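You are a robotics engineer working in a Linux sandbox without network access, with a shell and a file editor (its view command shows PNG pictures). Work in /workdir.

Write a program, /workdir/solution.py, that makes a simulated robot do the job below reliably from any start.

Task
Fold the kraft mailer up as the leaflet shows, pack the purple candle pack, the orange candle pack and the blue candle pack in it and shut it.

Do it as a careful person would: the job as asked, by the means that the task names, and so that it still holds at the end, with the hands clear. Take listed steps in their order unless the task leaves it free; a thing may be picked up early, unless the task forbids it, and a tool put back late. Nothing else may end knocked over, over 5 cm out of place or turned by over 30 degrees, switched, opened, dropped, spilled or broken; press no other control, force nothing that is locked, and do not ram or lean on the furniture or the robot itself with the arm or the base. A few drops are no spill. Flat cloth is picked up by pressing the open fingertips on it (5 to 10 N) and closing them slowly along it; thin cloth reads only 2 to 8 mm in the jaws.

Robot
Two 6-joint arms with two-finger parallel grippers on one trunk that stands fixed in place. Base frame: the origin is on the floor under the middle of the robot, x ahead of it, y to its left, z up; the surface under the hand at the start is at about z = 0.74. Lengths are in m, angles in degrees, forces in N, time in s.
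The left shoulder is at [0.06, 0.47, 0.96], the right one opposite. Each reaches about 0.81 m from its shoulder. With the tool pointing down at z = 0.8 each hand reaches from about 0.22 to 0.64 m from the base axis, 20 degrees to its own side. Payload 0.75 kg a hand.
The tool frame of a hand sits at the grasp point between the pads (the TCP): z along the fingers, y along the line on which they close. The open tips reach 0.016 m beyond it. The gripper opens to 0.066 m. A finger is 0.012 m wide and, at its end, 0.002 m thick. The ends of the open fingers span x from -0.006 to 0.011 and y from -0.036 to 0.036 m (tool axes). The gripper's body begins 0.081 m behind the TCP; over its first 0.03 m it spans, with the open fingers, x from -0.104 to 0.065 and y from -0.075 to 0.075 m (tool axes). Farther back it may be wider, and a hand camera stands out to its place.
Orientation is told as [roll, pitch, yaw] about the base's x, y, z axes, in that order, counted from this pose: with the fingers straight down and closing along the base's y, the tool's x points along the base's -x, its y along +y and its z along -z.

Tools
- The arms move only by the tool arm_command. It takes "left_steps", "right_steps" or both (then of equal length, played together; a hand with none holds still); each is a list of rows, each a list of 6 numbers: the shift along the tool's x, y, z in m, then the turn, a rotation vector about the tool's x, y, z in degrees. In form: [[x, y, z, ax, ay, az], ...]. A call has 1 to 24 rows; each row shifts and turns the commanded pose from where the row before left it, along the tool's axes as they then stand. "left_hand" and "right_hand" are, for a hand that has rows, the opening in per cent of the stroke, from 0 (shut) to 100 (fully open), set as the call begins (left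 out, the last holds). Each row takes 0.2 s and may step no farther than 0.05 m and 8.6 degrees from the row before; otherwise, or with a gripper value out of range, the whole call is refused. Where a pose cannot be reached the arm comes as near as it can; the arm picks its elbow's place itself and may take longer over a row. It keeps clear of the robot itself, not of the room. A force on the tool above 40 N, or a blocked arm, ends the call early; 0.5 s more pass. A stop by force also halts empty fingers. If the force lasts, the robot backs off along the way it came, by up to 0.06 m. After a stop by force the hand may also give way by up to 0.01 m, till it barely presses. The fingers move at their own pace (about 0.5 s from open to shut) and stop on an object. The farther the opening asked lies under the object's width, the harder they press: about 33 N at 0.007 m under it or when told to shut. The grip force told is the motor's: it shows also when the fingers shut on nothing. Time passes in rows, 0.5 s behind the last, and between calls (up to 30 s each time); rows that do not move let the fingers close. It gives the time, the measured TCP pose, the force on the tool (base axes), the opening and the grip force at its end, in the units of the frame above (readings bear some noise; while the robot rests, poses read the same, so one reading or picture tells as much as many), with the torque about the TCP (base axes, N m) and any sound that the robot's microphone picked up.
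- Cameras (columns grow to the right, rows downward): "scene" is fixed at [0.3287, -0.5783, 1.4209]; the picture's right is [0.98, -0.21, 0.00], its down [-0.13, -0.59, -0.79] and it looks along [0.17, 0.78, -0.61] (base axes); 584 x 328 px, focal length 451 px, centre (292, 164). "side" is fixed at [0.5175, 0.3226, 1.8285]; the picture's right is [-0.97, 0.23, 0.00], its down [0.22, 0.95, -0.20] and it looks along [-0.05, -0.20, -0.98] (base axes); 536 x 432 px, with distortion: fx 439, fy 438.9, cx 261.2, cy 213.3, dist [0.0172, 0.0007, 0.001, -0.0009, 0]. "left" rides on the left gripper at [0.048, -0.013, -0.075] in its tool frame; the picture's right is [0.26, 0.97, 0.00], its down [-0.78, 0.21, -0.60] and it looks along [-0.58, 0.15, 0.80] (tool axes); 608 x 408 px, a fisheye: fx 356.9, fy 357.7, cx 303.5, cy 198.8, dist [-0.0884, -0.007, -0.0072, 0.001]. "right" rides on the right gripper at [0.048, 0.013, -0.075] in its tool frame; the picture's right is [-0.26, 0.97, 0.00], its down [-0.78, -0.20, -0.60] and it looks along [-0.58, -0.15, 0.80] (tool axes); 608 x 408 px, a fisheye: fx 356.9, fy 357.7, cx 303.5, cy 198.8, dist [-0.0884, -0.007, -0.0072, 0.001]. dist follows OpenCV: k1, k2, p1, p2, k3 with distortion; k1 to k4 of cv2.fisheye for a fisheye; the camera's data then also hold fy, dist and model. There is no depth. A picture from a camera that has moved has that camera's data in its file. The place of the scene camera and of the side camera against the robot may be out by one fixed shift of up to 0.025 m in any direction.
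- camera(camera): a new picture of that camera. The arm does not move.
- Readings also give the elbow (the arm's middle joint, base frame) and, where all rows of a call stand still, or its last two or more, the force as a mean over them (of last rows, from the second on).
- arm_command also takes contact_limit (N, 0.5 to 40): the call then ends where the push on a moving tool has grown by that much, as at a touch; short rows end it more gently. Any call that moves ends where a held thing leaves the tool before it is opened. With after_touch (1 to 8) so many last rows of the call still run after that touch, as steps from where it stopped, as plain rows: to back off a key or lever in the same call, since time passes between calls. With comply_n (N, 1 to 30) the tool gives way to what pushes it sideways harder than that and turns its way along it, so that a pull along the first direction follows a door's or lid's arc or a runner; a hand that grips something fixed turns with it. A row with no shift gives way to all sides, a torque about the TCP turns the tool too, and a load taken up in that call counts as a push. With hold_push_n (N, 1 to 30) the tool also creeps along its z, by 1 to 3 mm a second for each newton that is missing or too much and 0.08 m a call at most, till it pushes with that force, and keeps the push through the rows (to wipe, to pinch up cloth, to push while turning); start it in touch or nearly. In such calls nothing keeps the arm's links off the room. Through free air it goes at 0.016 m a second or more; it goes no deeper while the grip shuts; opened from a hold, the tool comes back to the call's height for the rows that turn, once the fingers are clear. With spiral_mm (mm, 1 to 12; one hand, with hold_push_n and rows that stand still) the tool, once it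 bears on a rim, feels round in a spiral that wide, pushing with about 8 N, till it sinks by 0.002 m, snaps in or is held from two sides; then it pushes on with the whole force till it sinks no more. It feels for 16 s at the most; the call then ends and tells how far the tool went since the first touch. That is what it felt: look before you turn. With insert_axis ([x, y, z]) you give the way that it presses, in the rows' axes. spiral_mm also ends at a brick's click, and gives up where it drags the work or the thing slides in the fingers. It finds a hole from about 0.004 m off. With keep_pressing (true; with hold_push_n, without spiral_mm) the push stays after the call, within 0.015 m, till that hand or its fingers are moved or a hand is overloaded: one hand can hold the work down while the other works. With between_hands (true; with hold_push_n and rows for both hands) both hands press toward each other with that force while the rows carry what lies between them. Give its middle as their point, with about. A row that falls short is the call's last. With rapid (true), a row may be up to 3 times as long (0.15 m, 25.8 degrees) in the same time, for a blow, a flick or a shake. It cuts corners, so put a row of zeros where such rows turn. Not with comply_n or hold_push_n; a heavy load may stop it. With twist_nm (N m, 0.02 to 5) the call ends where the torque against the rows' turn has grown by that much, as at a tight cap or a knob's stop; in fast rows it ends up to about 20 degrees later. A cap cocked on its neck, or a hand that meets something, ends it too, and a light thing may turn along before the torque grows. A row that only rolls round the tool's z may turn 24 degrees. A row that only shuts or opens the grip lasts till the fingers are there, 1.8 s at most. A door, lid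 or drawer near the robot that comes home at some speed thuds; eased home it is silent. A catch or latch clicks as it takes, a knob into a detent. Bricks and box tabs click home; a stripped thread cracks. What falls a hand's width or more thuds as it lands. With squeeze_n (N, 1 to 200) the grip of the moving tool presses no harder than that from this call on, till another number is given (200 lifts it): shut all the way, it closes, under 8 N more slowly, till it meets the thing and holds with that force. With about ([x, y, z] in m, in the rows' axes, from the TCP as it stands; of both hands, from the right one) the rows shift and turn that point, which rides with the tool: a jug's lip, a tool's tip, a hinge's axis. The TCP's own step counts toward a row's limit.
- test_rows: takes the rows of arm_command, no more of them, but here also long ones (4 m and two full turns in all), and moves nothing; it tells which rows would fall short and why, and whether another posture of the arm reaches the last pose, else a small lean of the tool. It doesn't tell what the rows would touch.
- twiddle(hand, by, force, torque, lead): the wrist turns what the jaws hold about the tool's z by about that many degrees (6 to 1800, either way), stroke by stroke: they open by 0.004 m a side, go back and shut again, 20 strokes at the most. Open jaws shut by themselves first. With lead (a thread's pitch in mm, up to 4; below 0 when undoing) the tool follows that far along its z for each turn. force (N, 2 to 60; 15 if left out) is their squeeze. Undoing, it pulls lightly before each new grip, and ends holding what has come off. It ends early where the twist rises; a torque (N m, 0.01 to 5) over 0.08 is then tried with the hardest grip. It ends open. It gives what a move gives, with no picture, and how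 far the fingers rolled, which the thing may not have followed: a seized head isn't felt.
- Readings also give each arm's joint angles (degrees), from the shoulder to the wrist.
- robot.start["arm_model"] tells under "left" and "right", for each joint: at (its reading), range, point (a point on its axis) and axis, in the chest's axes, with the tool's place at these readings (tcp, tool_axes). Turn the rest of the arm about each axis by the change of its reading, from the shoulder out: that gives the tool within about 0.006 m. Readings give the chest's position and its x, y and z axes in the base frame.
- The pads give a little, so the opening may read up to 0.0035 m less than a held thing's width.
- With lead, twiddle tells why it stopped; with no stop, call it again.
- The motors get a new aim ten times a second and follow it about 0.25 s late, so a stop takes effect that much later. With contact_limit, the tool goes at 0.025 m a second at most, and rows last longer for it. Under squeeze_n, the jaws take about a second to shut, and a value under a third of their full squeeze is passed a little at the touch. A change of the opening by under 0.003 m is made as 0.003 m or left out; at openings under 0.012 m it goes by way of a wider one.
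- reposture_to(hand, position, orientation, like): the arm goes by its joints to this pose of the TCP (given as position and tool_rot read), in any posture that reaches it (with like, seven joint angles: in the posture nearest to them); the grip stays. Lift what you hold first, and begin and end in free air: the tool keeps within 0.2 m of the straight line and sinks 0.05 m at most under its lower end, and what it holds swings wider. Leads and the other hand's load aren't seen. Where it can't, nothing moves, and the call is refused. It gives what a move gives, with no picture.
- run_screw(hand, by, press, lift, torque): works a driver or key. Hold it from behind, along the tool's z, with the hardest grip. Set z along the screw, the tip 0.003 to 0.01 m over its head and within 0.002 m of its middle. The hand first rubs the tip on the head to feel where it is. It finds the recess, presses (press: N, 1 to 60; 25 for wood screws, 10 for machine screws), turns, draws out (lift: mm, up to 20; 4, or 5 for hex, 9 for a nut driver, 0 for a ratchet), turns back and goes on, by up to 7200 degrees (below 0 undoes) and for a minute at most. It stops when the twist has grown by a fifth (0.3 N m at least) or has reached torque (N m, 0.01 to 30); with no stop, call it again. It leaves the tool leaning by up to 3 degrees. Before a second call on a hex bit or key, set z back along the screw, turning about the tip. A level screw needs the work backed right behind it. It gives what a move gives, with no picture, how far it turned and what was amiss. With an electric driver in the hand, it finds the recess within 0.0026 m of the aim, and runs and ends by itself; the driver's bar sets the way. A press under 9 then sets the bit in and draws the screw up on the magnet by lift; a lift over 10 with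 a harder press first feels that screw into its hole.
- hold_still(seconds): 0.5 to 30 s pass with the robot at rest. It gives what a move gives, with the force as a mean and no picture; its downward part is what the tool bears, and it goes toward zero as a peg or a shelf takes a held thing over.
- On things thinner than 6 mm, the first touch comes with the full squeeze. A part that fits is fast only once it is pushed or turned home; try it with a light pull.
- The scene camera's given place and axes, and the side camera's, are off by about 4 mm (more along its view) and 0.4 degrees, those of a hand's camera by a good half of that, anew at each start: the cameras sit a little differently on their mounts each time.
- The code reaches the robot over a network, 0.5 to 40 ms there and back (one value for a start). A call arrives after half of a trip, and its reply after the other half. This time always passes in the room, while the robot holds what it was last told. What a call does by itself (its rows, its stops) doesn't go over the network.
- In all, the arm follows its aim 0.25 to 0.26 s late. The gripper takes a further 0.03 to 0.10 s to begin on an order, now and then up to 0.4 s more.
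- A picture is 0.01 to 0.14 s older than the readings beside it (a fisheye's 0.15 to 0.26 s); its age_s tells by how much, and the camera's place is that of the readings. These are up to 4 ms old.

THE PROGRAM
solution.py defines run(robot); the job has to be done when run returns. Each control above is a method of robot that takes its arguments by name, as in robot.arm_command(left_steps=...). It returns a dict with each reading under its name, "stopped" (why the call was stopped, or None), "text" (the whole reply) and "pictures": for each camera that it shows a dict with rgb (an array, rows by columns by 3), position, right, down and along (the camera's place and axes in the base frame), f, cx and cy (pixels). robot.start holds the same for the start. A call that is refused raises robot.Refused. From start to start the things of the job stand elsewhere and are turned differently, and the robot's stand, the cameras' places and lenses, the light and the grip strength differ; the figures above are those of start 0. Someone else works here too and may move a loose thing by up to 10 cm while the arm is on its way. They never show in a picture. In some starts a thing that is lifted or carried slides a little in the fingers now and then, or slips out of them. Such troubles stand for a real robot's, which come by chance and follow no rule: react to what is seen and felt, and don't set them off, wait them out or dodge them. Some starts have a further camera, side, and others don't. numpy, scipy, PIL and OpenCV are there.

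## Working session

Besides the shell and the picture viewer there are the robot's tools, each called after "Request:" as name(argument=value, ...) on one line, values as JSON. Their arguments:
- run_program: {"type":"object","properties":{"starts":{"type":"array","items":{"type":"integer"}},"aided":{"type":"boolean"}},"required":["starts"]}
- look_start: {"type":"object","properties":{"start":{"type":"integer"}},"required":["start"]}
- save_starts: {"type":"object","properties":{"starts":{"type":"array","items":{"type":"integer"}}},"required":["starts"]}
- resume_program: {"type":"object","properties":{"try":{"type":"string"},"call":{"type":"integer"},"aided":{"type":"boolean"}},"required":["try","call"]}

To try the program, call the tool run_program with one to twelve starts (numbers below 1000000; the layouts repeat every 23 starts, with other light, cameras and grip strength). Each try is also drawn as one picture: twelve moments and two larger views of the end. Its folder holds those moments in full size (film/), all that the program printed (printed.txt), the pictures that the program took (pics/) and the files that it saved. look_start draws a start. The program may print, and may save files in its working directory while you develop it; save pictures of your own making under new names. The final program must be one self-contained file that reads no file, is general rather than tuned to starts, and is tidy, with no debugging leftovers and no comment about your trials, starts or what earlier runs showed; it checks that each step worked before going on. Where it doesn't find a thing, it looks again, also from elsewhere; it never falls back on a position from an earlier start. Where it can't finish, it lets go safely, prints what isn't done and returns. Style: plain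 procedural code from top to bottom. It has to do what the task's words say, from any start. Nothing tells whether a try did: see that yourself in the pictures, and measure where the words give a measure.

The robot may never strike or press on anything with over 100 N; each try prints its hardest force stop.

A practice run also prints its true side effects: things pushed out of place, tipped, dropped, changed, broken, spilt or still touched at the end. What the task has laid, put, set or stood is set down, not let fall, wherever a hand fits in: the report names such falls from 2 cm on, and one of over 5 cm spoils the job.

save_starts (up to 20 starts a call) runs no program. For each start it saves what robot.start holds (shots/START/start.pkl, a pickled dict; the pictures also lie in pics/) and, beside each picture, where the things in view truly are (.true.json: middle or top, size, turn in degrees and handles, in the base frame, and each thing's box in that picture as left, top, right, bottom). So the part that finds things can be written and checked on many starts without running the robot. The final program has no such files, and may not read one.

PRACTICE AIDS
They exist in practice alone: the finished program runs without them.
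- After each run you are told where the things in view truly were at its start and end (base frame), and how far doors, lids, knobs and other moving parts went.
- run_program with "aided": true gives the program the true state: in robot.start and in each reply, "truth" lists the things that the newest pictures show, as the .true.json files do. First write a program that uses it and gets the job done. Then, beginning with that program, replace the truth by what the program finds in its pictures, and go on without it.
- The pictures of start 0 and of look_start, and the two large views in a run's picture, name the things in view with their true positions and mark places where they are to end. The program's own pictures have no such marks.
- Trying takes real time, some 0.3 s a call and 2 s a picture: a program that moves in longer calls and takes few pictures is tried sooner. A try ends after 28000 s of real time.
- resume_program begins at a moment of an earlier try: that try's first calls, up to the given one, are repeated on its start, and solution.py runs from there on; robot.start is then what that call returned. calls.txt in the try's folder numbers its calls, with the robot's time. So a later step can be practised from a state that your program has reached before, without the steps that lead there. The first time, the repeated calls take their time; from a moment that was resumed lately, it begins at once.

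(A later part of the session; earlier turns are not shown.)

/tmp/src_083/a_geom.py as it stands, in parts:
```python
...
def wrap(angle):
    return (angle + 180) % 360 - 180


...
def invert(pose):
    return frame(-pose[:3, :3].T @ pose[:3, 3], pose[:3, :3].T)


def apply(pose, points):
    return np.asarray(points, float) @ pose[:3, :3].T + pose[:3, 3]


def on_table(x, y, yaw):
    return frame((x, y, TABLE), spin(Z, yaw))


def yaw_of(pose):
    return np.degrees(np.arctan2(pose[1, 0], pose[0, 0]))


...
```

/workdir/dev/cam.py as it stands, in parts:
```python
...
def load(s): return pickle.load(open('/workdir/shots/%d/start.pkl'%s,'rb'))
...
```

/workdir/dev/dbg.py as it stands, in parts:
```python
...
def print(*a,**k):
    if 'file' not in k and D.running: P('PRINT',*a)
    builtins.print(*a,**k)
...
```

```bash
cd /workdir && cat src/d_fold.py
```

```text
# ---------------------------------------------------------------- working on the card
# The left hand works while the right one pins the mailer down.  A piece of work is a list of stages in the
# mailer's frame.  Once the mailer is turned round, that frame is mirrored, so the side worked on is always "left".

EAR, WING = "left front ear", "left wing"
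FRONT_PLACE = (412, 238, -107), (403, 252, -107)
WING_PLACE = (350, 235, -104), (350, 245, -104)
BACK_PLACE = (398, 240, -94), (378, 258, -98)
PACK_PLACE = (376, 112, -88), (368, 150, -84)
SHUT_PLACE = (405, 160, -94), (405, 175, -94)
WALL_OF = {EAR: "front", WING: "back"}
ROLL = ("left outer", "left top", "left inner")


def in_room(pose, box=None):
    pose = (job.box if box is None else box) @ pose
    return pose @ np.diag([1, np.sign(np.linalg.det(pose)), 1, 1])


def stage(pose, gap=0, push=(0, 0, 0), folds=None, touch=()):
    """A hand's pose, its opening and push (N), the folds at that time, and the panels that its tips may touch."""
    return SimpleNamespace(pose=pose, gap=gap, push=np.array(push, float), folds={**job.folds, **(folds or {})}, touch=touch)


def clearance(at):
    """How far the hand stays from the table, the card and the rack at a stage."""
    room = min(hand_clearance(at.pose, at.gap, mailer_points(at.folds, at.touch)), hand_corners(at.pose, at.gap, 40)[:, 2].min() + 4,
               hand_clearance(in_room(at.pose), at.gap, job.obstacles) - 6)
    for name in at.touch:
        room = min(room, hand_clearance(at.pose, at.gap, apply(panel_frame(name, at.folds), SAMPLES[name]), 30) + 6)
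    return room


def best_option(hand, options, plan, least):
    """The stages of the option that leaves the hand and the arm most room, and the posture to begin them in."""
    best, chosen = least, None
    for option in options:
        stages = plan(*option)
        room = 8
        for at in stages:
            room = room if room <= best else min(room, clearance(at))
        if room > best:
            play_room, q, _ = best_posture(hand, [in_room(at.pose) for at in stages], (False,))
            note_option(option, room, play_room)
            if q is not None and min(room, play_room) > best:
                best, chosen = min(room, play_room), (stages, q)
    if chosen is None:
        raise Trouble(f"the {hand} hand finds no room to work")
    return chosen


def still_there():
    """Looks at the mailer once more when a hand has arrived, and tells whether it is still about where it was."""
    before = job.box
    if not locate_mailer(take_views(cameras_on_mailer()), {}):
        raise Trouble("the mailer is not where it was")
    return steps_between(before, job.box, 10, 4) < 1


def choose(hand, options, plan, least=-5):
    """Takes the hand to the first stage of the best option.  Returns its stages."""
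    options = list(options)
    for _ in range(3):
        stages, q = best_option(hand, options, plan, least)
        travel(hand, q, stages[0].gap)
        if still_there():
            break
    return stages


def play(hand, stages, pace=15.0, squeeze=FULL_SQUEEZE):
    for gap, group in groupby(stages, lambda at: at.gap):
        group = list(group)
        move(hand, [in_room(at.pose) for at in group], pace, gap, squeeze, [job.box[:3, :3] @ at.push for at in group])


def fingertip(place, tilt, toward, roll, normal=None):
    """Shut fingers that lean by tilt toward an azimuth.  At roll 0 they close in the plane in which they lean,
    at 270 the camera is underneath.  With a normal, they touch a face at place."""
    pose = aim(place, leaning(tilt, toward), spin(Z, toward) @ (-cos(tilt), 0, sin(tilt))) @ turn(Z, roll)
    if normal is not None:
        pose[:3, 3] += normal * (np.abs(normal @ pose[:3, :2]) @ (5, 2))
    return pose


def backed(pose, distance):
    return pose @ shift(z=-distance)


def withdraw(hand, distance=50, up=0):
    raised = shift(z=up) @ goal_of(hand)
    move(hand, [raised, backed(raised, distance)])


def rest_of(bend):
    """Where a fold springs back to after it was held at an angle."""
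    return 0.63 * (bend - 10)


def unpin():
    if job.pinned:
        job.pinned = False
        if arms["right"].clamping:
            press("right", 0)
            grip("right", 30)
        withdraw("right", 60, 12)


def pin(*spots, force=27):
    """Presses the mailer on the table with the right fingertips, at the spot where they have most room."""
    unpin()
    lying = [name for name in PANELS if panel_frame(name, job.folds)[2, 2] > 0.98]

    def plan(place, tilt, toward):
        way = job.box[:3, :3].T @ (cos(toward), sin(toward), 0)
        spot = fingertip((*place, CARD), tilt, np.degrees(np.arctan2(way[1], way[0])), 270, Z)
        return [stage(pose, touch=lying) for pose in (backed(shift(z=12) @ spot, 40), shift(z=12) @ spot, shift(z=-1) @ spot)]

    stages = choose("right", product(spots, (44, 36, 51), (-113, -100, -126, -140, -155, -87)), plan)
    job.pinned, arms["right"].clamping = True, False
    play("right", stages[1:], 12)
    press("right", force)
    say("pin", "right")


def clamp_front(places=(20, 30), force=28):
    """Holds the mailer down by its front wall with the right hand, from over the finished side."""
    def plan(x, tilt):
        spot = fingertip((x, -WALL_HINGE - 1.5, 44 + max(0, x - 40) / 4), tilt, 0, 270)
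        return [stage(pose, 30) for pose in (backed(shift(z=40) @ spot, 20), shift(z=40) @ spot, spot)]

    stages = choose("right", product(places, (50, 44, 56, 38)), plan)
    job.pinned = arms["right"].clamping = True
    play("right", stages[1:], 12)
    if grip("right", 0) < 0.8:
        raise Trouble("the fingers missed the front wall")
    reposture("right", joints("right"))
    press("right", force)
    say("clamp", "right")


def brace(force):
    """Lets the right hand lean against a push that the left one is about to give."""
    arm = arms["right"]
    drive("right", [arm.goal] * 3, pushes=np.linspace(arm.push, arm.push * Z - force * job.box[:3, 0], 4)[1:])


def drag_blank(by, askew):
    """Slides the flat blank under the fingertips.  It follows about half of the way, and turns if pulled off its middle."""
    middle, aside = apply(job.box, (0, 58, CARD - 1)), np.cross(Z, unit(by))
    for lever, ahead, share in ((140, -0.25, 1), (110, -0.25, 1), (110, 0, 0.8), (80, -0.3, 0.7), (40, 0.2, 0.5), (0, -0.25, 0.5)):
        start = aim(middle + lever * np.clip(askew / 12, -1, 1) * aside + ahead * by, -Z, aside)
        end = frame(share * by) @ start
        if best_posture("left", [shift(z=30) @ start, start, end])[0] > 0 and np.linalg.norm(end[:2, 3] - SHOULDER["left"][:2]) < 570:
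            break
    roll = reach("left", [shift(z=30) @ start, start, end], 30)
    if not still_there():
        return
    move("left", [start @ roll], 10)
    press("left", 12)
    move("left", [end @ roll], 35, pushes=[arms["left"].push])
    withdraw("left", 50, 12)
    job.box = frame(0.5 * share * by) @ job.box


def raise_edge(hinge_x, edge_x, y, push=11, top=62):
    """Lifts a flap off the table: one open fingertip pushes on its edge and carries it round its fold."""
    hinge, gap = np.array([hinge_x, y, 0.0]), 28
    to_pin = apply(invert(job.box), pose_of("right")[:3, 3]) - (edge_x, y, 0)
    slant = to_pin[1] / to_pin[0]

    def ray(angle):
        return np.array([-cos(angle), 0, sin(angle)])

    def at(radius, angle, z=0, force=(0, 0, 0), turned=None):
        tilt = 14 - 0.7 * (angle if turned is None else turned)
        along, up = np.array([sin(tilt), 0, -cos(tilt)]), np.array([cos(tilt), 0, sin(tilt)])
        force = force + force[0] * slant * Y
        return stage(aim(hinge + radius * ray(angle) + z * Z + up * gap / 2, along, up) @ roll, gap, force)

    def fingertip_at():
        return min((apply(invert(job.box) @ pose_of("left"), side * gap / 2 * Y) - hinge for side in (1, -1)), key=lambda tip: tip[0])

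    radius, roll = hinge_x - edge_x, np.eye(4)
    outline = [at(radius + 8, 0, 35), at(radius + 8, 0), at(radius, top / 2), at(radius, top), at(radius + 20, 20, 40)]
    roll = reach("left", [in_room(step.pose) for step in outline], gap)
    if not still_there():
        raise Trouble("the blank has moved")
    play("left", [at(radius + 8, 0, 8)], 12)
    settle("left")
    play("left", [at(radius + 8, 0, -1)], 5)
    press("left", 6)
    brace(4)
    down = arms["left"].push[2]
    play("left", [at(radius + r, 0, -1, ((push - 1.2 * down) * share, 0, down))
                  for r, share in zip(np.linspace(6, -4, 6), (0.4, 0.6, 0.8, 1, 1, 1))]
         + [at(radius - 4, 0, -1, (push - 1.2 * down * share, 0, down * share)) for share in (0.75, 0.5, 0.25, 0)])
    say("in", "left")
    radius = -fingertip_at()[0] - 1
    play("left", [at(radius, angle, 0, -push * ray(angle)) for angle in [0, 1, 2, 4, 7, 10, *np.linspace(14, top, 9)]])
    say("arc", "left")
    lag = np.clip(top - np.degrees(np.arctan2(fingertip_at()[2], -fingertip_at()[0])), 0, 16)
    play("left", [at(radius, top + part * lag, 0, -push * ray(top), top) for part in (0.5, 1)])
    say("arc", "left")
    wait(2)
    play("left", [at(radius + r, top * part, 0, -push * share * ray(top * part))
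                  for r, part, share in ((0, 0.85, 1), (0, 0.7, 0.8), (0, 0.55, 0.6), (2, 0.5, 0.3), (8, 0.45, 0), (14, 0.45, 0))]
         + [at(radius + 20, 20, 40)])
    brace(0)


# where the fingers pinch a raised flap, in the flap's own frame
PINCHES = {WING: aim((-132, 172, 0), (sin(78), -cos(78), 0), Z), EAR: aim((-131, -87, 0), (sin(68), cos(68), 0), Z)}


def pinch_pose(flap, wall, angle, box=None):
    return in_room(panel_frame(flap, {WALL_OF[flap]: wall, flap: angle}) @ PINCHES[flap], box)


def way_to_pinch(flap, angle):
    """The poses by which the fingers slide onto a flap that stands at an angle, and lift it further."""
    entry = pinch_pose(flap, 0, angle)
    entry = turn(job.box[:3, 1], 39 - angle, entry[:3, 3]) @ entry
    return [backed(entry, 32), entry, pinch_pose(flap, 0, 52)]


def take_flap(flap, later):
    """Pinches a raised flap, and takes the blank by it to the first of the later poses."""
    roll = reach("left", way_to_pinch(flap, job.folds[flap]) + later, 28)
    if not still_there():
        raise Trouble("the blank has moved")
    way = way_to_pinch(flap, job.folds[flap])
    move("left", [way[1] @ roll], 12)
    say("entered", "left")
    if grip("left", 0) < 0.8:
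        raise Trouble(f"the fingers missed the {flap}")
    move("left", [way[2] @ roll, later[0] @ roll], 20)
    job.folds[flap] = 52


def swing_flap(flap, steps, pace):
    """Takes the pinched flap and its wall through pairs of angles."""
    grasp, poses = invert(job.box @ panel_frame(flap, job.folds)) @ goal_of("left"), []
    for job.folds[WALL_OF[flap]], job.folds[flap] in steps:
        poses.append(job.box @ panel_frame(flap, job.folds) @ grasp)
    move("left", poses, pace)


FRONT_SWING = ((0, 52), (25, 52), (52, 45), (75, 30), (95, 15), (75, 30), (52, 27))
BACK_SWING = ((0, 52), (15, 50), (30, 45), (50, 35), (70, 20), (95, 8), (112, 0), (128, -8), (144, -18))


def front_swing():
    return ([pinch_pose(EAR, wall, ear, station(*FRONT_PLACE)) for wall, ear in FRONT_SWING]
            + [pinch_pose(EAR, *FRONT_SWING[-1], station(*WING_PLACE))])


def swing_front_wall():
    """Takes the blank to its place by the raised ear, swings the front wall up, and takes the blank on."""
    take_flap(EAR, front_swing())
    job.box = station(*FRONT_PLACE)
    pin((140, 0))
    swing_flap(EAR, FRONT_SWING[1:5], 15)
    wait(5)
    snap("scene", "swung")
    swing_flap(EAR, FRONT_SWING[5:], 15)
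    unpin()
    move("left", [station(*WING_PLACE) @ invert(job.box) @ goal_of("left")], 20)
    job.box = station(*WING_PLACE)
    grip("left", 24)
    withdraw("left", 45)


def swing_back_wall():
    """Takes the blank to its place by the raised wing and swings the back wall over, with the lid in line."""
    take_flap(WING, [pinch_pose(WING, wall, wing, station(*BACK_PLACE)) for wall, wing in BACK_SWING])
    job.box = station(*BACK_PLACE)
    pin((168, 0), (140, 0))
    swing_flap(WING, BACK_SWING[1:], 20)
    wait(9)
    snap("scene", "swung")
    swing_flap(WING, ((128, -12), (112, -4), (98, 10), (86, 10), (78, 0)), 20)
    grip("left", 30)
    withdraw("left")


def wall_face(end, angle, x, height):
    """A place on the outer face of the front or back wall, and the face's normal."""
    pose = panel_frame(end, {end: angle})
    return apply(pose, (x, ENDS[end] * (WALL_HINGE + height), -CARD / 2)), -pose[:3, 2]


def crease_wall(end, options, force=19, bend=146):
    """Pushes a wall far over and holds it down, so that it springs back to upright."""
    e, now = ENDS[end], job.folds[end]

    def plan(x, first_tilt, last_tilt, toward, roll):
        def at(angle, strain, away=0):
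            place, normal = wall_face(end, angle, x, 55)
            push = -0.11 * strain * normal - e * Y * np.interp(angle, (50, 80), (4, 0)) * (not away) - Z * strain / 25
            if angle < 65 and end == "front":
                place, normal = wall_face(end, angle, x, 65)[0] + (0, 5, -9), -Y
            pose = fingertip(place + e * away * Y, np.interp(angle, (now, bend), (first_tilt, last_tilt)), toward, roll, normal)
            return stage(pose, 0, push, {end: now if away else angle}, () if away else (end,))

        near = at(now, 0, 14)
        down = [at(angle, angle - max(now, rest_of(angle))) for angle in np.linspace(now, bend, 16)]
        up = [at(angle, max(0, angle - 88)) for angle in np.linspace(bend, 84, 9)]
        return [stage(backed(near.pose, 40)), near] + down + up + [stage(at(84, 0, 14).pose, folds={end: 84})]

    stages = choose("left", options, plan, -11)
    play("left", stages[1:18], 10)
    press("left", force)
    say("creased", "left")
    wait(9)
    snap("scene", "held")
    play("left", stages[17:], 10)
    withdraw("left", 60)
    job.folds.update({end: 88, f"left {end} ear": -6, f"right {end} ear": -10})


def ear_face(end, angle, radius, height):
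    """A place on the outer face of an ear, and the face's normal."""
    pose = panel_frame(f"left {end} ear", {**job.folds, f"left {end} ear": angle})
    return apply(pose, (-EAR_HINGE - radius, ENDS[end] * (WALL_HINGE + height), -CARD / 2)), -pose[:3, 2]


def sweep_back_ear(bend=172):
    """Sweeps the ear into the mailer from behind and holds it there, so that it springs back to square."""
    name = "left back ear"
    now = job.folds[name]

    def plan(tilt, toward):
        def at(angle, strain=0):
            place, normal = ear_face("back", angle, 35, 17)
            pose = fingertip(place, tilt, np.interp(angle, (40, bend), (185, toward)), 270, normal)
            return stage(pose, 0, -0.05 * strain * normal, {name: max(angle, now)}, (name,))

        near = shift(y=14) @ at(now - 10).pose
        inward = [at(angle, max(0, angle - max(now, rest_of(angle)))) for angle in np.linspace(now - 10, bend, 15)]
        outward = [at(angle, max(0, angle - rest_of(bend))) for angle in np.linspace(bend, rest_of(bend) - 14, 7)]
        return [stage(backed(near, 45)), stage(backed(near, 20)), stage(near)] + inward + outward

    stages = choose("left", product((50, 46, 54), (212, 204, 196)), plan, -12)
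    play("left", stages[1:18])
    say("ear", "left")
    wait(7)
    snap("left", "held")
    play("left", stages[18:])
    withdraw("left")
    job.folds.update({name: 90, "back": job.folds["back"] - 10})


def pinch_front_ear():
    """Sweeps the ear in with one finger and pinches it against its wall, which the other finger keeps upright."""
    now = job.folds[EAR]

    def plan(tilt, toward, side):
        def at(place, gap, finger, angle):
            pose = aim(place, leaning(tilt, toward), side * Y) @ shift(y=-side * finger * gap / 2)
            return stage(pose, gap, folds={EAR: max(angle, now)}, touch=(EAR, "front"))

        def sweeping(angle):
            place, normal = ear_face("front", angle, np.interp(angle, (50, 90), (40, 30)), np.interp(angle, (60, 122), (16, 30)))
            return at(place + normal * np.interp(angle, (0, 90, 150), (8, 8, 3)), 54, 1, angle)

        def holding(wall, gap, angle):
            return at(wall_face("front", wall, -70, np.interp(gap, (7, 44), (38, 48)))[0], gap, -1, angle)

        near = shift(y=-8) @ sweeping(now - 10).pose
        return ([stage(backed(near, 45), 54), stage(near, 54)] + [sweeping(angle) for angle in np.linspace(now - 10, 122, 10)]
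                + [at(holding(88, 7, 178).pose[:3, 3], gap, 0, angle) for gap, angle in ((54, 132), (7, 178))]
                + [holding(wall, 44, 95) for wall in (80, 95, 84)])

    stages = choose("left", product((12, 6, 20), (225, 270, 180), (1, -1)), plan)
    play("left", stages[1:14])
    wait(3)
    say("ear", "left")
    snap("left", "held")
    play("left", stages[14:], 5)
    withdraw("left")
    job.folds.update({EAR: 95, "front": 88})


def right_wall(end, to=95):
    """Pushes a wall that has sagged outward back to upright."""
    now = job.folds[end]

    def plan(x, tilt, toward, roll):
        def at(angle, push=0):
            place, normal = wall_face(end, angle, x, 48)
            return stage(fingertip(place, tilt, toward, roll, normal), 0, -push * normal, {end: max(angle, now)}, (end,))

        return [stage(backed(at(now - 14).pose, 45)), at(now - 14), at(to, 1), at(now - 10)]

    options = {"back": product((-80,), (52, 58), (146, 136, 156), (270, 90)),
               "front": product((-30,), (24, 14, 34), (-125, -110, -140), (270,))}
    stages = choose("left", options[end], plan)
    play("left", stages[1:2])
    play("left", stages[2:3], 5)
    say("nudge", "left")
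    snap("scene", "nudged")
    play("left", stages[3:], 8)
    withdraw("left")
    job.folds[end] = 88


def side_pose(tip, tilt, gap, finger, lean):
    """The hand over the side, tilted outward and leaning away from the lid, with its inner (1) or outer (-1) tip at a place."""
    along, up = np.array([sin(tilt), 0, -cos(tilt)]), np.array([cos(tilt), 0, sin(tilt)])
    pose = aim(np.array(tip) - finger * up * gap / 2, along, -up)
    return turn(X, lean + tilt / 11, pose[:3, 3]) @ pose


def roll_side(radius=28):
    """Gets under the side while the right hand tips the mailer up.  Stands the side up, rolls it over the ears by
    a push close to its top, straddles it and squeezes it shut.  A side that has sprung back is taken up where it is."""
    outer, top = job.folds["left outer"], job.folds["left top"]

    def plan(y, lean, roll):
        def at(x, z, tilt, gap, finger, folds, push=(0, 0, 0), dy=0):
            pose = side_pose((x, y + dy, z), tilt, gap, finger, lean) @ turn(Z, roll)
            return stage(pose, gap, push, dict(zip(ROLL, folds)), ROLL)

        under = [at(x, z, 48, 0, 1, (17, 0, 0)) for x, z in ((-258, 40), (-256, 9), (-224, 9))]
        up = [at(x, z, tilt, gap, 1, (max(angle, outer), 0, 0)) for x, z, tilt, gap, angle in (
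            (-219, 16, 48, 0, 19), (-207, 42, 48, 0, 31), (-186, 70, 48, 0, 45), (-160, 89, 50, 0, 60),
            (-133, 70 + radius, 54, 30, 75), (-107, 66.5 + radius, 54, 56, 90)) if angle > outer - 28]
        over = [at(-OUTER_HINGE + radius * sin(angle), 66.5 + radius * cos(angle), 54, 56, 1, (90, angle, 0),
                   (force * cos(angle), 0, -force * sin(angle))) for angle, force in ((10, 3), (25, 6), (45, 6), (70, 6), (95, 6))]
        astride = [at(x, z, tilt, gap, -1, (90, 92, inner), (0, 0, -force), dy) for x, dy, z, tilt, gap, inner, force in (
            (-105, 0, 24, 42, 48, 20, 8), (-105, 0, 24, 30, 42, 40, 6), (-105, 2, 22, 18, 38, 50, 2), (-105, 4, 21, 6, 36, 55, 0),
            (-105.5, 6, 21, -6, 36, 60, 0), (-110, 8, 21, -12, 36, 60, 0), (-103, 8, 26, -12, 0, 60, 0))]
        home = [at(-100, z, 0, 0, 0, (90, 80, 100), (0, 0, -force), 8) for z, force in ((21, 6), (16, 14))]
        if top > 25:
            lead = [at(x, z, 54, OPEN, -1, (angle, top, job.folds["left inner"])) for x, z, angle in (
                (-185, 45, outer), (-150, 30, outer), (-122, 30, max(outer, 62)), (-106, 28, 88))]
        elif outer > 25:
            lead = [stage(backed(up[0].pose, 40))] + up + over
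        else:
            lead = under + up + over
        return lead + astride + home

    stages = choose("left", [(-22, 18, 0), (-22, 14, 0), (-14, 6, 180), (-14, 12, 180)], plan, -16)
    lead, astride, home = stages[1:-9], stages[-9:-2], stages[-2:]
    if max(outer, top) <= 25:
        play("left", lead[:1], 10)
        press("right", 0)
        held = goal_of("right")
        move("right", [job.box @ turn(Y, 4, OUTER_HINGE * X) @ turn(X, -14, WALL_HINGE * Y) @ invert(job.box) @ held], 8)
        play("left", lead[1:3], 8)
        move("right", [held], 8)
        press("right", 28)
        lead = lead[3:]
    play("left", lead[:-5], 12)
    brace(4)
    play("left", lead[-5:], 5)
    say("over", "left", 1 if abs(wrap(yaw_of(stages[0].pose))) < 90 else -1)
    snap("scene", "over")
    if np.linalg.norm(pose_of("left")[:3, 3] - goal_of("left")[:3, 3]) > 17:
        raise Trouble("the side does not roll over")
    play("left", astride[:2], 5)
    brace(0)
    play("left", astride[2:-1], 12)
    play("left", astride[-1:], 4)
    wait(1)
    say("shut", "left")
    snap("left", "shut")
    grip("left", 0, 9)
    reposture("left", joints("left"))
    play("left", home, 5, 9)
    say("dragged", "left")
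    snap("left", "dragged")
    grip("left", 30)
    withdraw("left", 80)
    job.folds.update(dict.fromkeys((*ROLL, "left front ear", "left back ear"), 90))


def press_side(force=18):
    """Presses the top of the side down with the flank of the fingers, so that its tabs click into their slots."""
    def plan(y, tilt, toward):
        def at(z):
            return stage(fingertip((-95.5, y, z), tilt, toward, 270) @ shift(x=-10.6, z=20), touch=ROLL)

        return [stage(backed(at(90).pose, 30)), at(90), at(76), at(69)]

    stages = choose("left", product((-16, -8), (44, 50), (200, 190, 180)), plan)
    play("left", stages[1:3], 10)
    play("left", stages[3:], 3)
    press("left", force)
    say("pressed", "left")
    play("left", stages[2::-1], 10)
    job.folds.update(dict.fromkeys(ENDS, 88))


def carry_mailer(places):
    """Slides the mailer through some places by its finished side."""
    watch("right", [places[-1][:3, 3] + (x, -370, 280) for x in (-40, 20)], places[-1][:3, 3])
    for lean, roll in ((6, 180), (12, 180), (16, 0)):
        grasp = side_pose((-100, -16, 40), 0, 0, 0, lean) @ turn(Z, roll)
        poses = [in_room(backed(grasp, 60))] + [in_room(grasp, box) for box in [job.box] + places]
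        if best_posture("left", poses, (False,))[0] > 0:
            break
    reach("left", poses, 34, (False,))
    if not still_there():
        raise Trouble("the mailer has moved")
    move("left", [in_room(grasp)], 15)
    if grip("left", 0) < 4:
        raise Trouble("the fingers missed the side")
    say("carrying", "left")
    move("left", poses[2:], 22)
    job.box = places[-1]
    grip("left", 34)
    withdraw("left", 60)


def turn_round(*places):
    """Turns the mailer by half a turn through some places, and mirrors its frame."""
    mirror = np.diag([np.sign(np.linalg.det(job.box)), 1, 1, 1])
    carry_mailer([on_table(*place) @ mirror for place in places])
    job.box = job.box @ np.diag([-1, 1, 1, 1])
    job.folds = {name: job.folds[name.replace("left", "right") if "left" in name else name.replace("right", "left")] for name in PANELS}


TURN_AWAY = ((390, 290, -85), (400, 295, -60), (415, 295, -30), (425, 280, 0), (420, 245, 30), (405, 200, 58), (385, 165, 85))
TURN_BACK = ((400, 190, 110), (410, 210, 145), (420, 215, 180), (420, 210, 215), (410, 195, 240), (400, 180, 265))
```

```bash
cd /workdir && python3 dev/mont.py 86 0 '[116,118,119,120,121]' 3 1.0; cat dev/mont.py
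```

```text
"""mont.py RUN START 'indices' [cols] [scale] [cams]"""
import sys;sys.path.insert(0,'/workdir/dev')
from off import *
no,s=int(sys.argv[1]),(None if sys.argv[2]=='-' else sys.argv[2]);ims=[]
for i in eval(sys.argv[3]):
    views,e=logged(no,s,i)
    for v in views:
        if len(sys.argv)>6 and v.name not in sys.argv[6].split(','): continue
        im=v.picture['rgb'].copy();cv2.putText(im,'%d %s'%(i,e['tag']),(5,20),0,.7,(255,0,0),2);ims.append(im)
montage(ims,'/workdir/m1.png',cols=int(sys.argv[4]) if len(sys.argv)>4 else 3,scale=float(sys.argv[5]) if len(sys.argv)>5 else .8)
```

View /workdir/m1.png

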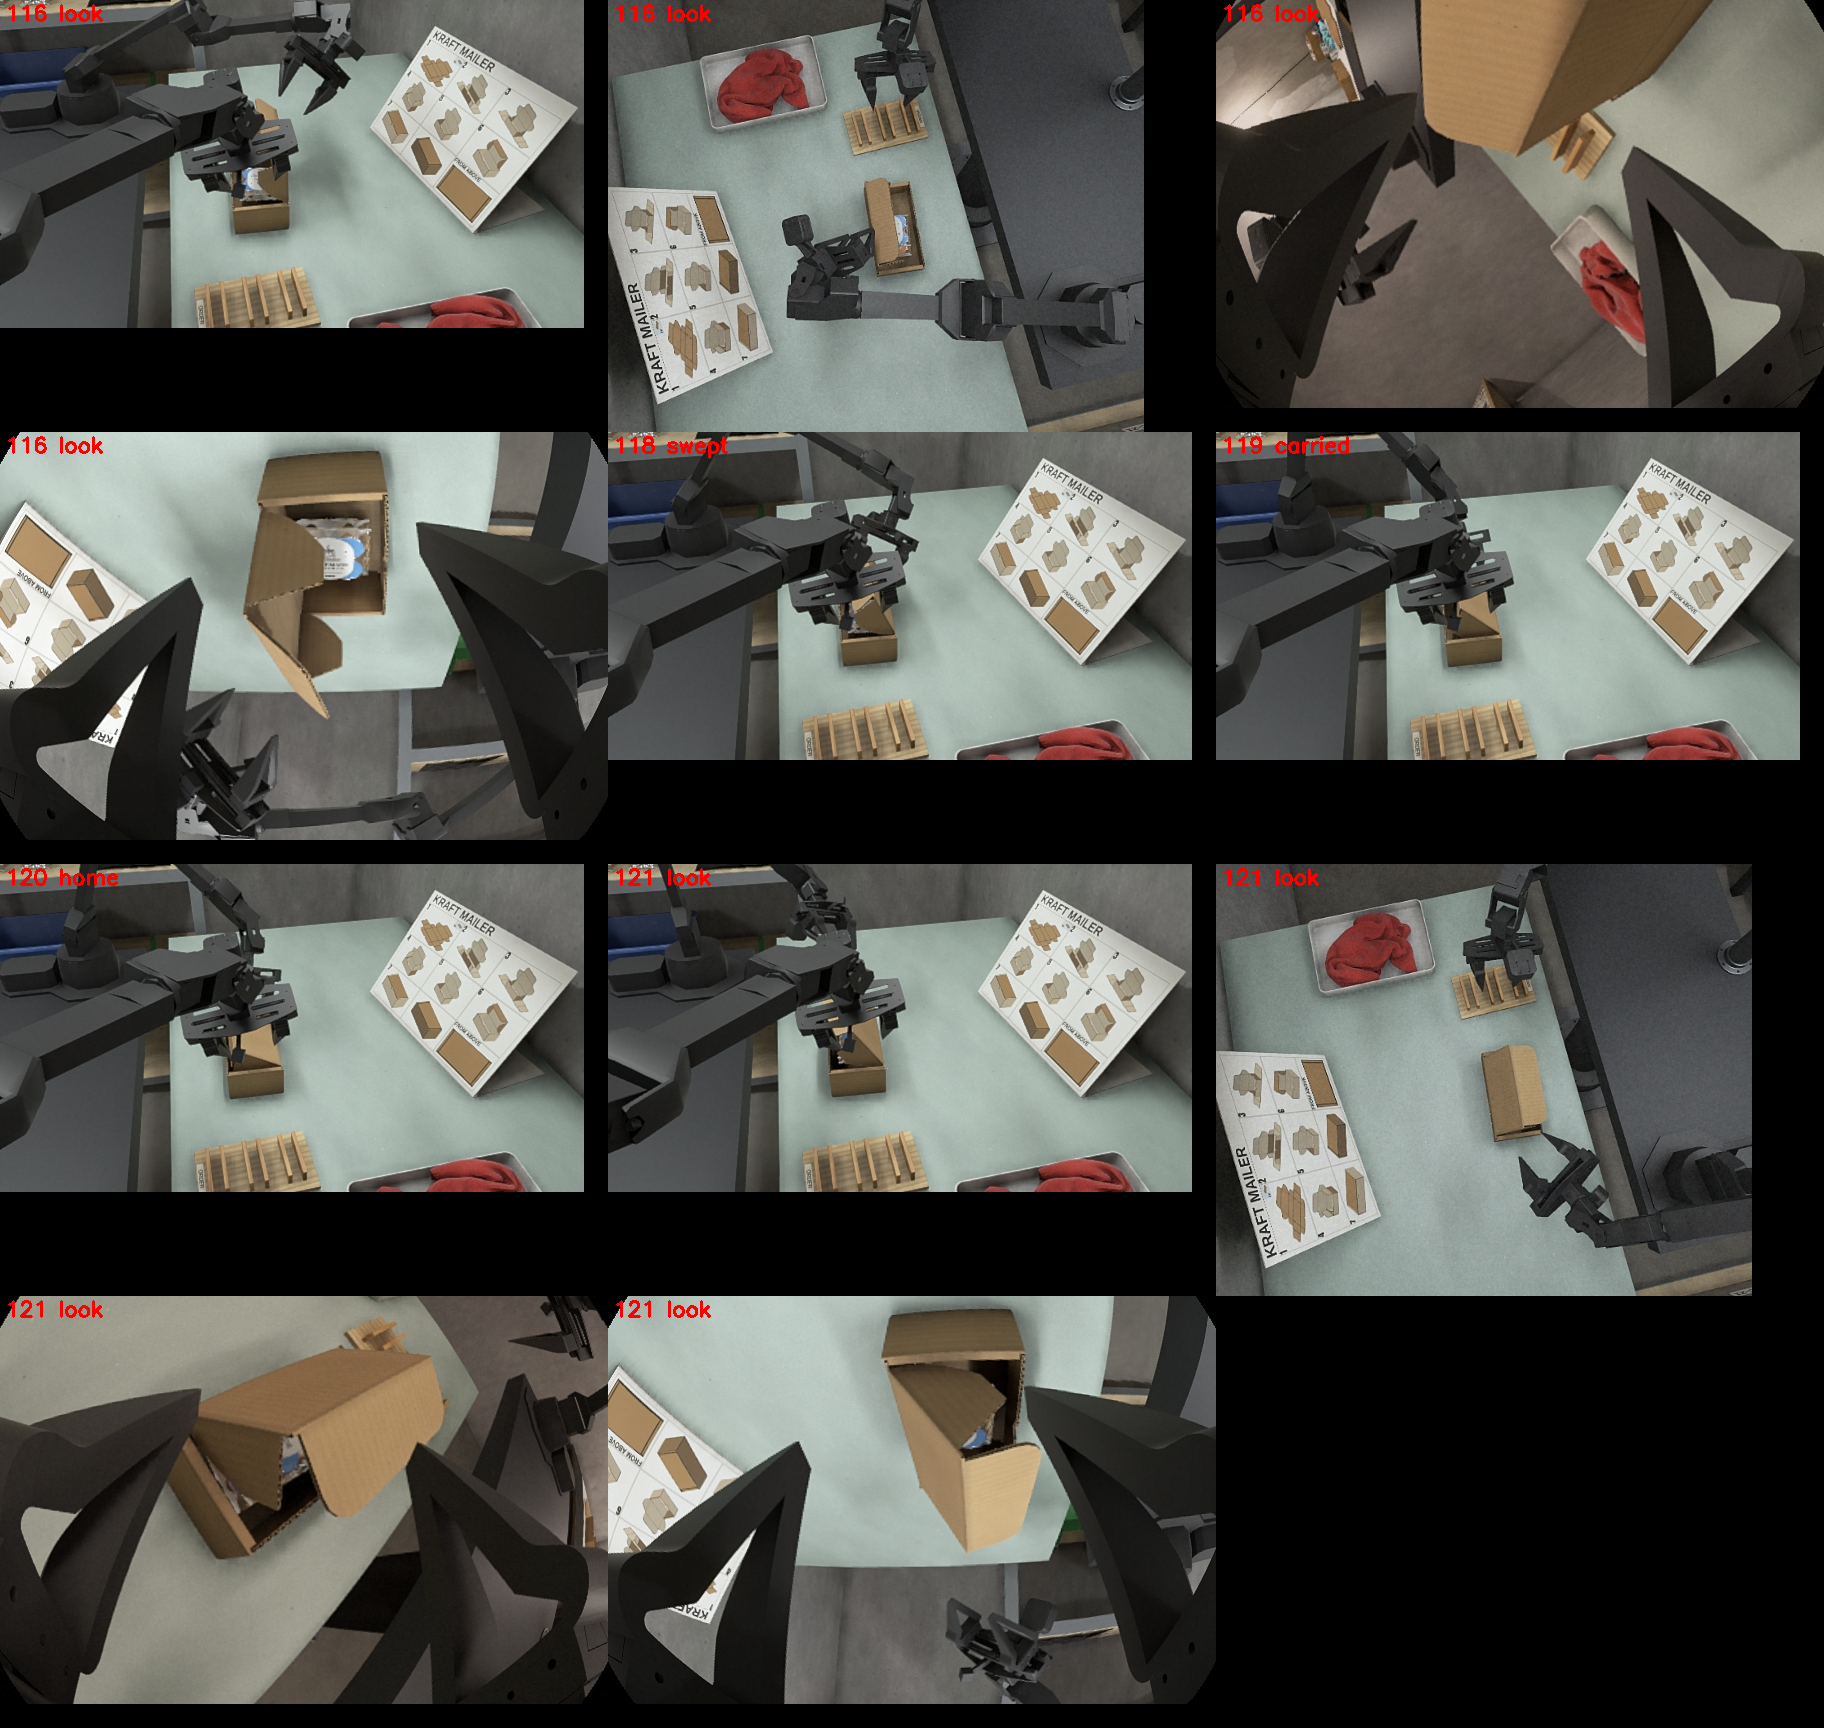

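```bash
cd /workdir && cat dev/off.py | head -70; cat src/f_pack.py
```

```text
"""offline access to the sources"""
import sys,os,glob,pickle,time;sys.path.insert(0,'/workdir/dev')
_src=''.join(open(f).read() for f in sorted(glob.glob('/workdir/src/[a-y]_*.py')))+open('/workdir/dev/dbg.py').read()
exec(compile(_src,'sources','exec'))
from cam import load,truth
from vis import montage
def start(s):
    st=load(s);begin(SimpleNamespace(start=st));return st
def true_box(s):
    t=truth(s)['kraft mailer'];return on_table(1000*t['centre'][0],1000*t['centre'][1],t['yaw'])
def diff(a,b):
    d=invert(b)@a;return np.r_[d[:2,3],yaw_of(d)]
def drawn(shape,view,reach=3,zoom=1):
    match_edges(shape,view,reach);e=view.edges;im=view.picture['rgb'].copy()
    uv=project(view.picture,apply(invert(camera_pose(view)),e.points))
    if view.name not in HANDS and len(uv):
        c=np.clip(uv.mean(0)-(101,68),0,(im.shape[1]-203,im.shape[0]-136)).astype(int);im=cv2.resize(im[c[1]:c[1]+136,c[0]:c[0]+203],None,fx=3,fy=3,interpolation=cv2.INTER_CUBIC);uv=(uv-c)*3+1
    for u,r,c in zip(uv,e.rim,e.clear):
        cv2.circle(im,tuple((u*8).astype(int).tolist()),10,((0,0,255) if r else (0,255,255)) if c>.3 else ((255,0,0) if r else (255,0,255)),-1,cv2.LINE_AA,3)
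    return im
def rundir(no,s=None): return sorted(glob.glob('/workdir/runs/%03d_start%s'%(no,'*' if s is None else s))+glob.glob('/workdir/runs/%03d_*'%no)*(s is None))[0]
def state(no,s,name):
    st=pickle.load(open(rundir(no,s)+'/mark_%s.pkl'%name,'rb'));job.reading=st['reading'];vars(job).update(st['job'])
    for h in HANDS: vars(arms[h]).update(st['arms'][h])
    D.out=sys.stdout
def logged(no,s,i):
    """the views of a log entry, with the job's state of that time"""
    d=rundir(no,s);e=pickle.load(open(d+'/log.pkl','rb'))['log'][i]
    calls=[int(l.split()[0]) for l in open(d+'/calls.txt') if l.strip().endswith('camera')]
    files=sorted((f for f in glob.glob(d+'/pics/*.png') if not os.path.basename(f).startswith('000')),key=lambda f:int(os.path.basename(f).split('_')[0]))
    at=dict(zip(calls[::-1],files[::-1]));views=[]
    for v in e['views']:
        rgb=cv2.imread(at[v['call']])[...,::-1].copy()
        if 'picture' not in v: views.append(SimpleNamespace(name=v['name'],picture=dict(rgb=rgb)));continue
        red,green,blue=np.moveaxis(cv2.GaussianBlur(rgb.astype(np.float32),(0,0),0.7)+8,2,0)
        views.append(SimpleNamespace(**{**v,'picture':dict(v['picture'],rgb=rgb)},slip=np.zeros(6),brown=(red-blue)/(red+blue)+(red-green)/(red+green),light=np.log(red+green)))
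    if 'off' in e:
        job.mounts=e['mounts'];job.box=e['box'];job.folds=dict(e['folds'])
        for h in HANDS: arms[h].offset=e['off'][h]
    return views,e
def true_rack(s):
    import json
    for f in sorted(glob.glob('/workdir/shots/%d/pics/*.true.json'%s)):
        j=json.load(open(f));L=j if isinstance(j,list) else [v for v in j.values() if isinstance(v,list)][0]
        for t in L:
            if isinstance(t,dict) and t.get('name')=='order rack': return on_table(1000*t['centre'][0],1000*t['centre'][1],t['yaw'])
    ps=[t for f in glob.glob('/workdir/shots/%d/pics/*.true.json'%s) for v in json.load(open(f)).values() if isinstance(v,list) for t in v if isinstance(t,dict) and t.get('name')=='candle pack']
    c=np.unique([t['centre'] for t in ps],axis=0) if ps else np.array([[.4,-.3,0]])
    return on_table(*1000*c.mean(0)[:2],ps[0]['yaw'] if ps else 0)


# ---------------------------------------------------------------- packing
# A pack's frame has the origin in its middle, y across its thickness, and z up as it stands in the rack.

PACK = np.array([80.0, 17, 75])
PACK_POINTS = np.array(list(product(np.linspace(-0.5, 0.5, 12), (-0.5, 0.5), np.linspace(-0.5, 0.5, 12)))) * PACK
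PACK_GRASP = aim((-8, 0, 15), (sin(16), 0, -cos(16)), -Y)
PACK_SQUEEZE = 14


def leaning_pack(layer, tilt):
    """A pack that stands on its edge on the packs below it, tilted toward where it is to lie."""
    upright = frame((0, 0, PACK[2] / 2), spin(Z, 90))
    return shift(5 * layer - 46, 8, CARD + PACK[1] * layer) @ turn(Y, tilt) @ shift(x=-PACK[1] / 2) @ upright


def way_to_lay(layer, tilt):
    """The stages by which a pack is stood in the mailer, let down on one finger, and left."""
    down = leaning_pack(layer, tilt) @ PACK_GRASP
    over = shift(0, -12, 78 - 17 * layer) @ leaning_pack(layer, tilt + 8) @ PACK_GRASP
    away = shift(14, 0, -4) @ down
    return [stage(over, PACK[1]), stage(shift(y=8) @ over, PACK[1]), stage(shift(z=12) @ down, PACK[1]), stage(down, PACK[1], (0, 0, -3)),
            stage(down, 60), stage(away, 60), stage(shift(0, 0, 25) @ away, 60), stage(shift(0, 6, -20) @ over, 60)]


def take_pack(slot):
    """Lifts the pack out of a slot of the rack.  Tells whether there was one."""
    mailer = apply(job.box, mailer_points(job.folds))
    for _ in range(3):
        pack = job.rack @ shift(0, slot, 47)
        ways = [[shift(z=60) @ grasp, grasp, shift(z=70) @ grasp] for grasp in (pack @ PACK_GRASP, pack @ HALF_TURN @ PACK_GRASP)]
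        way = max(ways, key=lambda poses: min(best_posture("right", poses, (False,))[0], *(hand_clearance(pose, 44, mailer) for pose in poses)))
        note_option("pack", min(hand_clearance(pose, 44, mailer) for pose in way), best_posture("right", way, (False,))[0])
        reach("right", way, 44, (False,))
        if rack_still_there():
            break
        find_rack()
    move("right", way[1:2], 12)
    settle("right")
    found = grip("right", 0, PACK_SQUEEZE) > PACK[1] / 2
    say("gripped", "right")
    reposture("right", joints("right"))
    move("right", way[2:], 12)
    say("lifted", "right")
    if found:
        arms["right"].load = apply(invert(PACK_GRASP), PACK_POINTS)
        check_hold()
    return found


def check_hold():
    if gap_of("right") < PACK[1] / 2:
        arms["right"].load = None
        raise Trouble("a pack has slipped out of the fingers")


def lay_pack(layer):
    stages = choose("right", product((layer,), (36, 32, 28)), way_to_lay)
    check_hold()
    snap("right", "over")
    move("right", [in_room(at.pose) for at in stages[1:3]], 12)
    move("right", [in_room(stages[3].pose)], 4, pushes=[stages[3].push])
    say("stood", "right")
    snap("right", "stood")
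    check_hold()
    arms["right"].load = None
    job.packed += 1
    for gap in (26, 36, 48, 60):
        grip("right", gap)
    snap("right", "opened")
    play("right", stages[5:6], 4)
    play("right", stages[6:], 12)
```

```bash
cd /workdir && cat > dev/packs.py <<'E'
"""packs.py RUN START first : true pack places in the box frame at each look"""
import sys;sys.path.insert(0,'/workdir/dev')
import pickle,numpy as np
from off import *
no,s,first=int(sys.argv[1]),sys.argv[2],int(sys.argv[3])
log=pickle.load(open('/workdir/runs/%03d_start%s/log.pkl'%(no,s),'rb'))['log']
last=None
for i,e in enumerate(log):
    if i<(first if first>=0 else len(log)+first): continue
    box=None;ps={}
    for v in e['views']:
        for t in v.get('truth') or []:
            if t['name']=='kraft mailer': box=on_table(1000*t['centre'][0],1000*t['centre'][1],t['yaw'])
            if t['name']=='candle pack': ps[tuple(np.round(t['centre'],3))]=t
    if box is None or not ps: continue
    row=' '.join(sorted('(z%.0f x%.0f y%.0f yaw%.0f t%.0f)'%(*apply(invert(box),1000*np.array(t['centre']))[[2,0,1]],wrap(t['yaw']-yaw_of(box)),t['tilt']) for t in ps.values() if np.hypot(*apply(invert(box),1000*np.array(t['centre']))[:2])<120))
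    if row!=last: print(i,e['tag'],row)
    last=row
E
for s in 0 2 5 9 14 18; do echo == $s; python3 dev/packs.py 86 $s -34 | tail -12; done
```

```text
== 0
102 look (z11 x-28 y5 yaw-94 t0) (z117 x-24 y-3 yaw-91 t54) (z28 x-31 y8 yaw-95 t0)
107 look (z11 x-28 y5 yaw-94 t0) (z28 x-32 y8 yaw-96 t0) (z44 x-20 y7 yaw-98 t0)
109 look (z11 x-29 y5 yaw-94 t0) (z28 x-32 y7 yaw-95 t0) (z44 x-21 y6 yaw-98 t0)
111 look (z11 x-28 y3 yaw-94 t0) (z28 x-32 y5 yaw-95 t0) (z44 x-19 y4 yaw-98 t0)
112 look (z11 x-28 y3 yaw-93 t0) (z28 x-32 y5 yaw-95 t0) (z44 x-19 y3 yaw-98 t0)
114 look (z11 x-29 y3 yaw-93 t0) (z28 x-33 y6 yaw-95 t0) (z44 x-20 y4 yaw-98 t0)
115 look (z11 x-28 y3 yaw-93 t0) (z28 x-32 y5 yaw-95 t0) (z44 x-19 y4 yaw-98 t0)
116 look (z11 x-24 y6 yaw-93 t0) (z28 x-23 y11 yaw-93 t0) (z44 x-4 y7 yaw-95 t0)
121 look (z11 x-26 y8 yaw-92 t0) (z28 x-23 y11 yaw-90 t0) (z44 x-5 y10 yaw-94 t0)
122 look (z11 x-26 y8 yaw-92 t0) (z44 x-5 y10 yaw-94 t0)
126 look (z11 x-26 y9 yaw-92 t0) (z28 x-25 y11 yaw-90 t0) (z44 x-6 y10 yaw-93 t0)
131 look (z11 x-26 y7 yaw-93 t0) (z28 x-22 y9 yaw-91 t0) (z44 x-4 y8 yaw-94 t0)
== 2
80 look (z11 x-29 y6 yaw85 t180) (z28 x-44 y6 yaw86 t180)
82 look (z11 x-29 y6 yaw85 t180) (z115 x-21 y-7 yaw90 t125) (z28 x-44 y6 yaw86 t180)
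87 look (z11 x-29 y6 yaw85 t180) (z28 x-45 y6 yaw86 t180) (z44 x-28 y10 yaw84 t180)
89 look (z11 x-29 y6 yaw86 t180) (z28 x-44 y4 yaw87 t180) (z44 x-28 y9 yaw84 t180)
91 look (z11 x-29 y5 yaw86 t180) (z28 x-43 y3 yaw87 t180) (z44 x-28 y7 yaw85 t180)
92 look (z11 x-29 y6 yaw86 t180) (z28 x-44 y4 yaw87 t180) (z44 x-28 y8 yaw85 t180)
93 look (z11 x-29 y6 yaw86 t180) (z28 x-45 y4 yaw87 t180) (z44 x-29 y8 yaw85 t180)
95 look (z11 x-28 y6 yaw86 t180) (z28 x-43 y5 yaw86 t180) (z44 x-28 y8 yaw84 t180)
96 look (z11 x-28 y5 yaw86 t180) (z11 x49 y-11 yaw87 t180) (z28 x-54 y5 yaw82 t180)
101 look (z11 x-30 y9 yaw86 t180) (z11 x50 y-6 yaw87 t180) (z28 x-54 y9 yaw82 t180)
106 look (z11 x-31 y10 yaw87 t180) (z11 x50 y-4 yaw87 t180) (z28 x-52 y7 yaw86 t180)
111 look (z11 x54 y-2 yaw87 t180) (z28 x-56 y9 yaw91 t180)
== 5
93 look (z11 x-27 y6 yaw-93 t0)
95 look (z11 x-27 y6 yaw-93 t0) (z114 x-27 y-4 yaw-89 t54)
100 look (z11 x-27 y6 yaw-93 t0) (z28 x-29 y8 yaw-92 t0)
102 look (z11 x-27 y6 yaw-93 t0) (z112 x-19 y-7 yaw91 t125) (z28 x-29 y8 yaw-92 t0)
107 look (z11 x-27 y6 yaw-93 t0) (z28 x-30 y8 yaw-92 t0) (z44 x-22 y7 yaw87 t180)
109 look (z11 x-28 y7 yaw-94 t0) (z28 x-30 y9 yaw-92 t0) (z44 x-23 y6 yaw86 t180)
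111 look (z11 x-27 y7 yaw-94 t0) (z28 x-29 y8 yaw-93 t0) (z44 x-22 y6 yaw86 t180)
112 look (z11 x-27 y6 yaw-94 t0) (z28 x-29 y7 yaw-93 t0) (z44 x-22 y6 yaw86 t180)
113 look (z11 x-27 y7 yaw-94 t0) (z28 x-29 y8 yaw-93 t0) (z44 x-22 y7 yaw86 t180)
115 look (z11 x-26 y6 yaw-94 t0) (z28 x-29 y8 yaw-92 t0) (z44 x-22 y7 yaw86 t180)
116 look (z11 x-28 y7 yaw-94 t0) (z28 x-28 y8 yaw-95 t0) (z44 x-21 y3 yaw82 t180)
121 look (z11 x-26 y6 yaw-94 t0) (z28 x-26 y7 yaw-94 t0) (z44 x-20 y3 yaw83 t180)
== 9
88 look (z11 x-28 y12 yaw-94 t0) (z117 x-27 y-0 yaw-91 t53)
93 look (z11 x-28 y12 yaw-94 t0) (z28 x-36 y10 yaw-96 t0)
95 look (z11 x-28 y12 yaw-94 t0) (z116 x-22 y-1 yaw-91 t54) (z28 x-36 y10 yaw-96 t0)
100 look (z11 x-28 y12 yaw-94 t0) (z28 x-36 y10 yaw-96 t0) (z44 x-28 y12 yaw-95 t0)
102 look (z11 x-27 y12 yaw-93 t0) (z28 x-34 y10 yaw-95 t0) (z44 x-26 y12 yaw-94 t0)
104 look (z11 x-27 y11 yaw-93 t0) (z28 x-34 y10 yaw-96 t0) (z44 x-26 y10 yaw-95 t0)
105 look (z11 x-27 y11 yaw-93 t0) (z28 x-35 y10 yaw-96 t0) (z44 x-27 y11 yaw-95 t0)
106 look (z12 x-28 y11 yaw-94 t0) (z28 x-35 y10 yaw-96 t0) (z45 x-27 y10 yaw-95 t0)
107 look (z12 x-27 y11 yaw-94 t0) (z28 x-35 y10 yaw-96 t0) (z45 x-27 y10 yaw-95 t0)
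108 look (z12 x-27 y11 yaw-93 t0) (z28 x-34 y10 yaw-96 t0) (z45 x-26 y11 yaw-95 t0)
109 look (z11 x-26 y12 yaw-94 t0) (z28 x-36 y9 yaw-94 t0) (z28 x33 y9 yaw-94 t29)
114 look (z11 x-26 y12 yaw-93 t0) (z27 x35 y11 yaw-93 t27) (z28 x-38 y10 yaw-93 t0)
== 14
86 look (z11 x-25 y9 yaw87 t180) (z28 x-39 y6 yaw86 t180)
88 look (z11 x-25 y9 yaw87 t180) (z112 x-24 y-1 yaw89 t125) (z28 x-39 y6 yaw86 t180)
93 look (z11 x-25 y9 yaw87 t180) (z28 x-38 y7 yaw86 t180) (z44 x-29 y11 yaw85 t180)
95 look (z11 x-25 y9 yaw87 t180) (z28 x-39 y7 yaw86 t180) (z44 x-29 y11 yaw85 t180)
97 look (z11 x-24 y9 yaw88 t180) (z28 x-38 y6 yaw87 t180) (z45 x-29 y10 yaw85 t180)
98 look (z11 x-25 y9 yaw87 t180) (z28 x-39 y6 yaw86 t180) (z44 x-29 y10 yaw84 t180)
100 look (z11 x-25 y8 yaw88 t180) (z28 x-38 y5 yaw86 t180) (z45 x-29 y8 yaw85 t180)
101 look (z11 x-25 y8 yaw88 t180) (z28 x-38 y4 yaw86 t180) (z44 x-30 y8 yaw85 t180)
102 look (z11 x-25 y8 yaw88 t180) (z28 x-38 y4 yaw86 t180) (z44 x-29 y8 yaw85 t180)
104 look (z11 x-24 y9 yaw87 t180) (z28 x-38 y6 yaw85 t180) (z44 x-28 y9 yaw84 t180)
105 look (z11 x-24 y9 yaw87 t180) (z28 x-36 y9 yaw83 t180) (z44 x-23 y10 yaw81 t180)
110 look (z11 x-25 y10 yaw87 t180) (z28 x-36 y9 yaw83 t180) (z44 x-23 y7 yaw82 t180)
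== 18
78 look (z11 x-29 y7 yaw87 t180)
80 look (z11 x-29 y7 yaw87 t180) (z115 x-31 y-1 yaw-90 t55)
85 look (z11 x-29 y7 yaw87 t180) (z28 x-42 y9 yaw-94 t0)
88 look (z11 x-29 y7 yaw87 t180) (z115 x-22 y-4 yaw90 t126) (z28 x-42 y9 yaw-94 t0)
93 look (z11 x-29 y7 yaw87 t180) (z28 x-43 y9 yaw-95 t0) (z44 x-26 y3 yaw84 t180)
95 look (z11 x-28 y5 yaw87 t180) (z28 x-42 y7 yaw-95 t0) (z44 x-26 y2 yaw83 t180)
97 look (z11 x-29 y7 yaw87 t180) (z28 x-43 y9 yaw-95 t0) (z44 x-26 y4 yaw83 t180)
98 look (z11 x-29 y7 yaw87 t180) (z28 x-43 y9 yaw-95 t0) (z44 x-27 y4 yaw83 t180)
101 look (z11 x-30 y5 yaw87 t180) (z28 x-43 y9 yaw-95 t0) (z44 x-27 y4 yaw83 t180)
102 look (z11 x-29 y7 yaw87 t180) (z28 x-41 y9 yaw-96 t0) (z44 x-24 y5 yaw79 t180)
107 look (z11 x-28 y8 yaw86 t180) (z28 x-40 y11 yaw-96 t0) (z44 x-22 y6 yaw78 t180)
```

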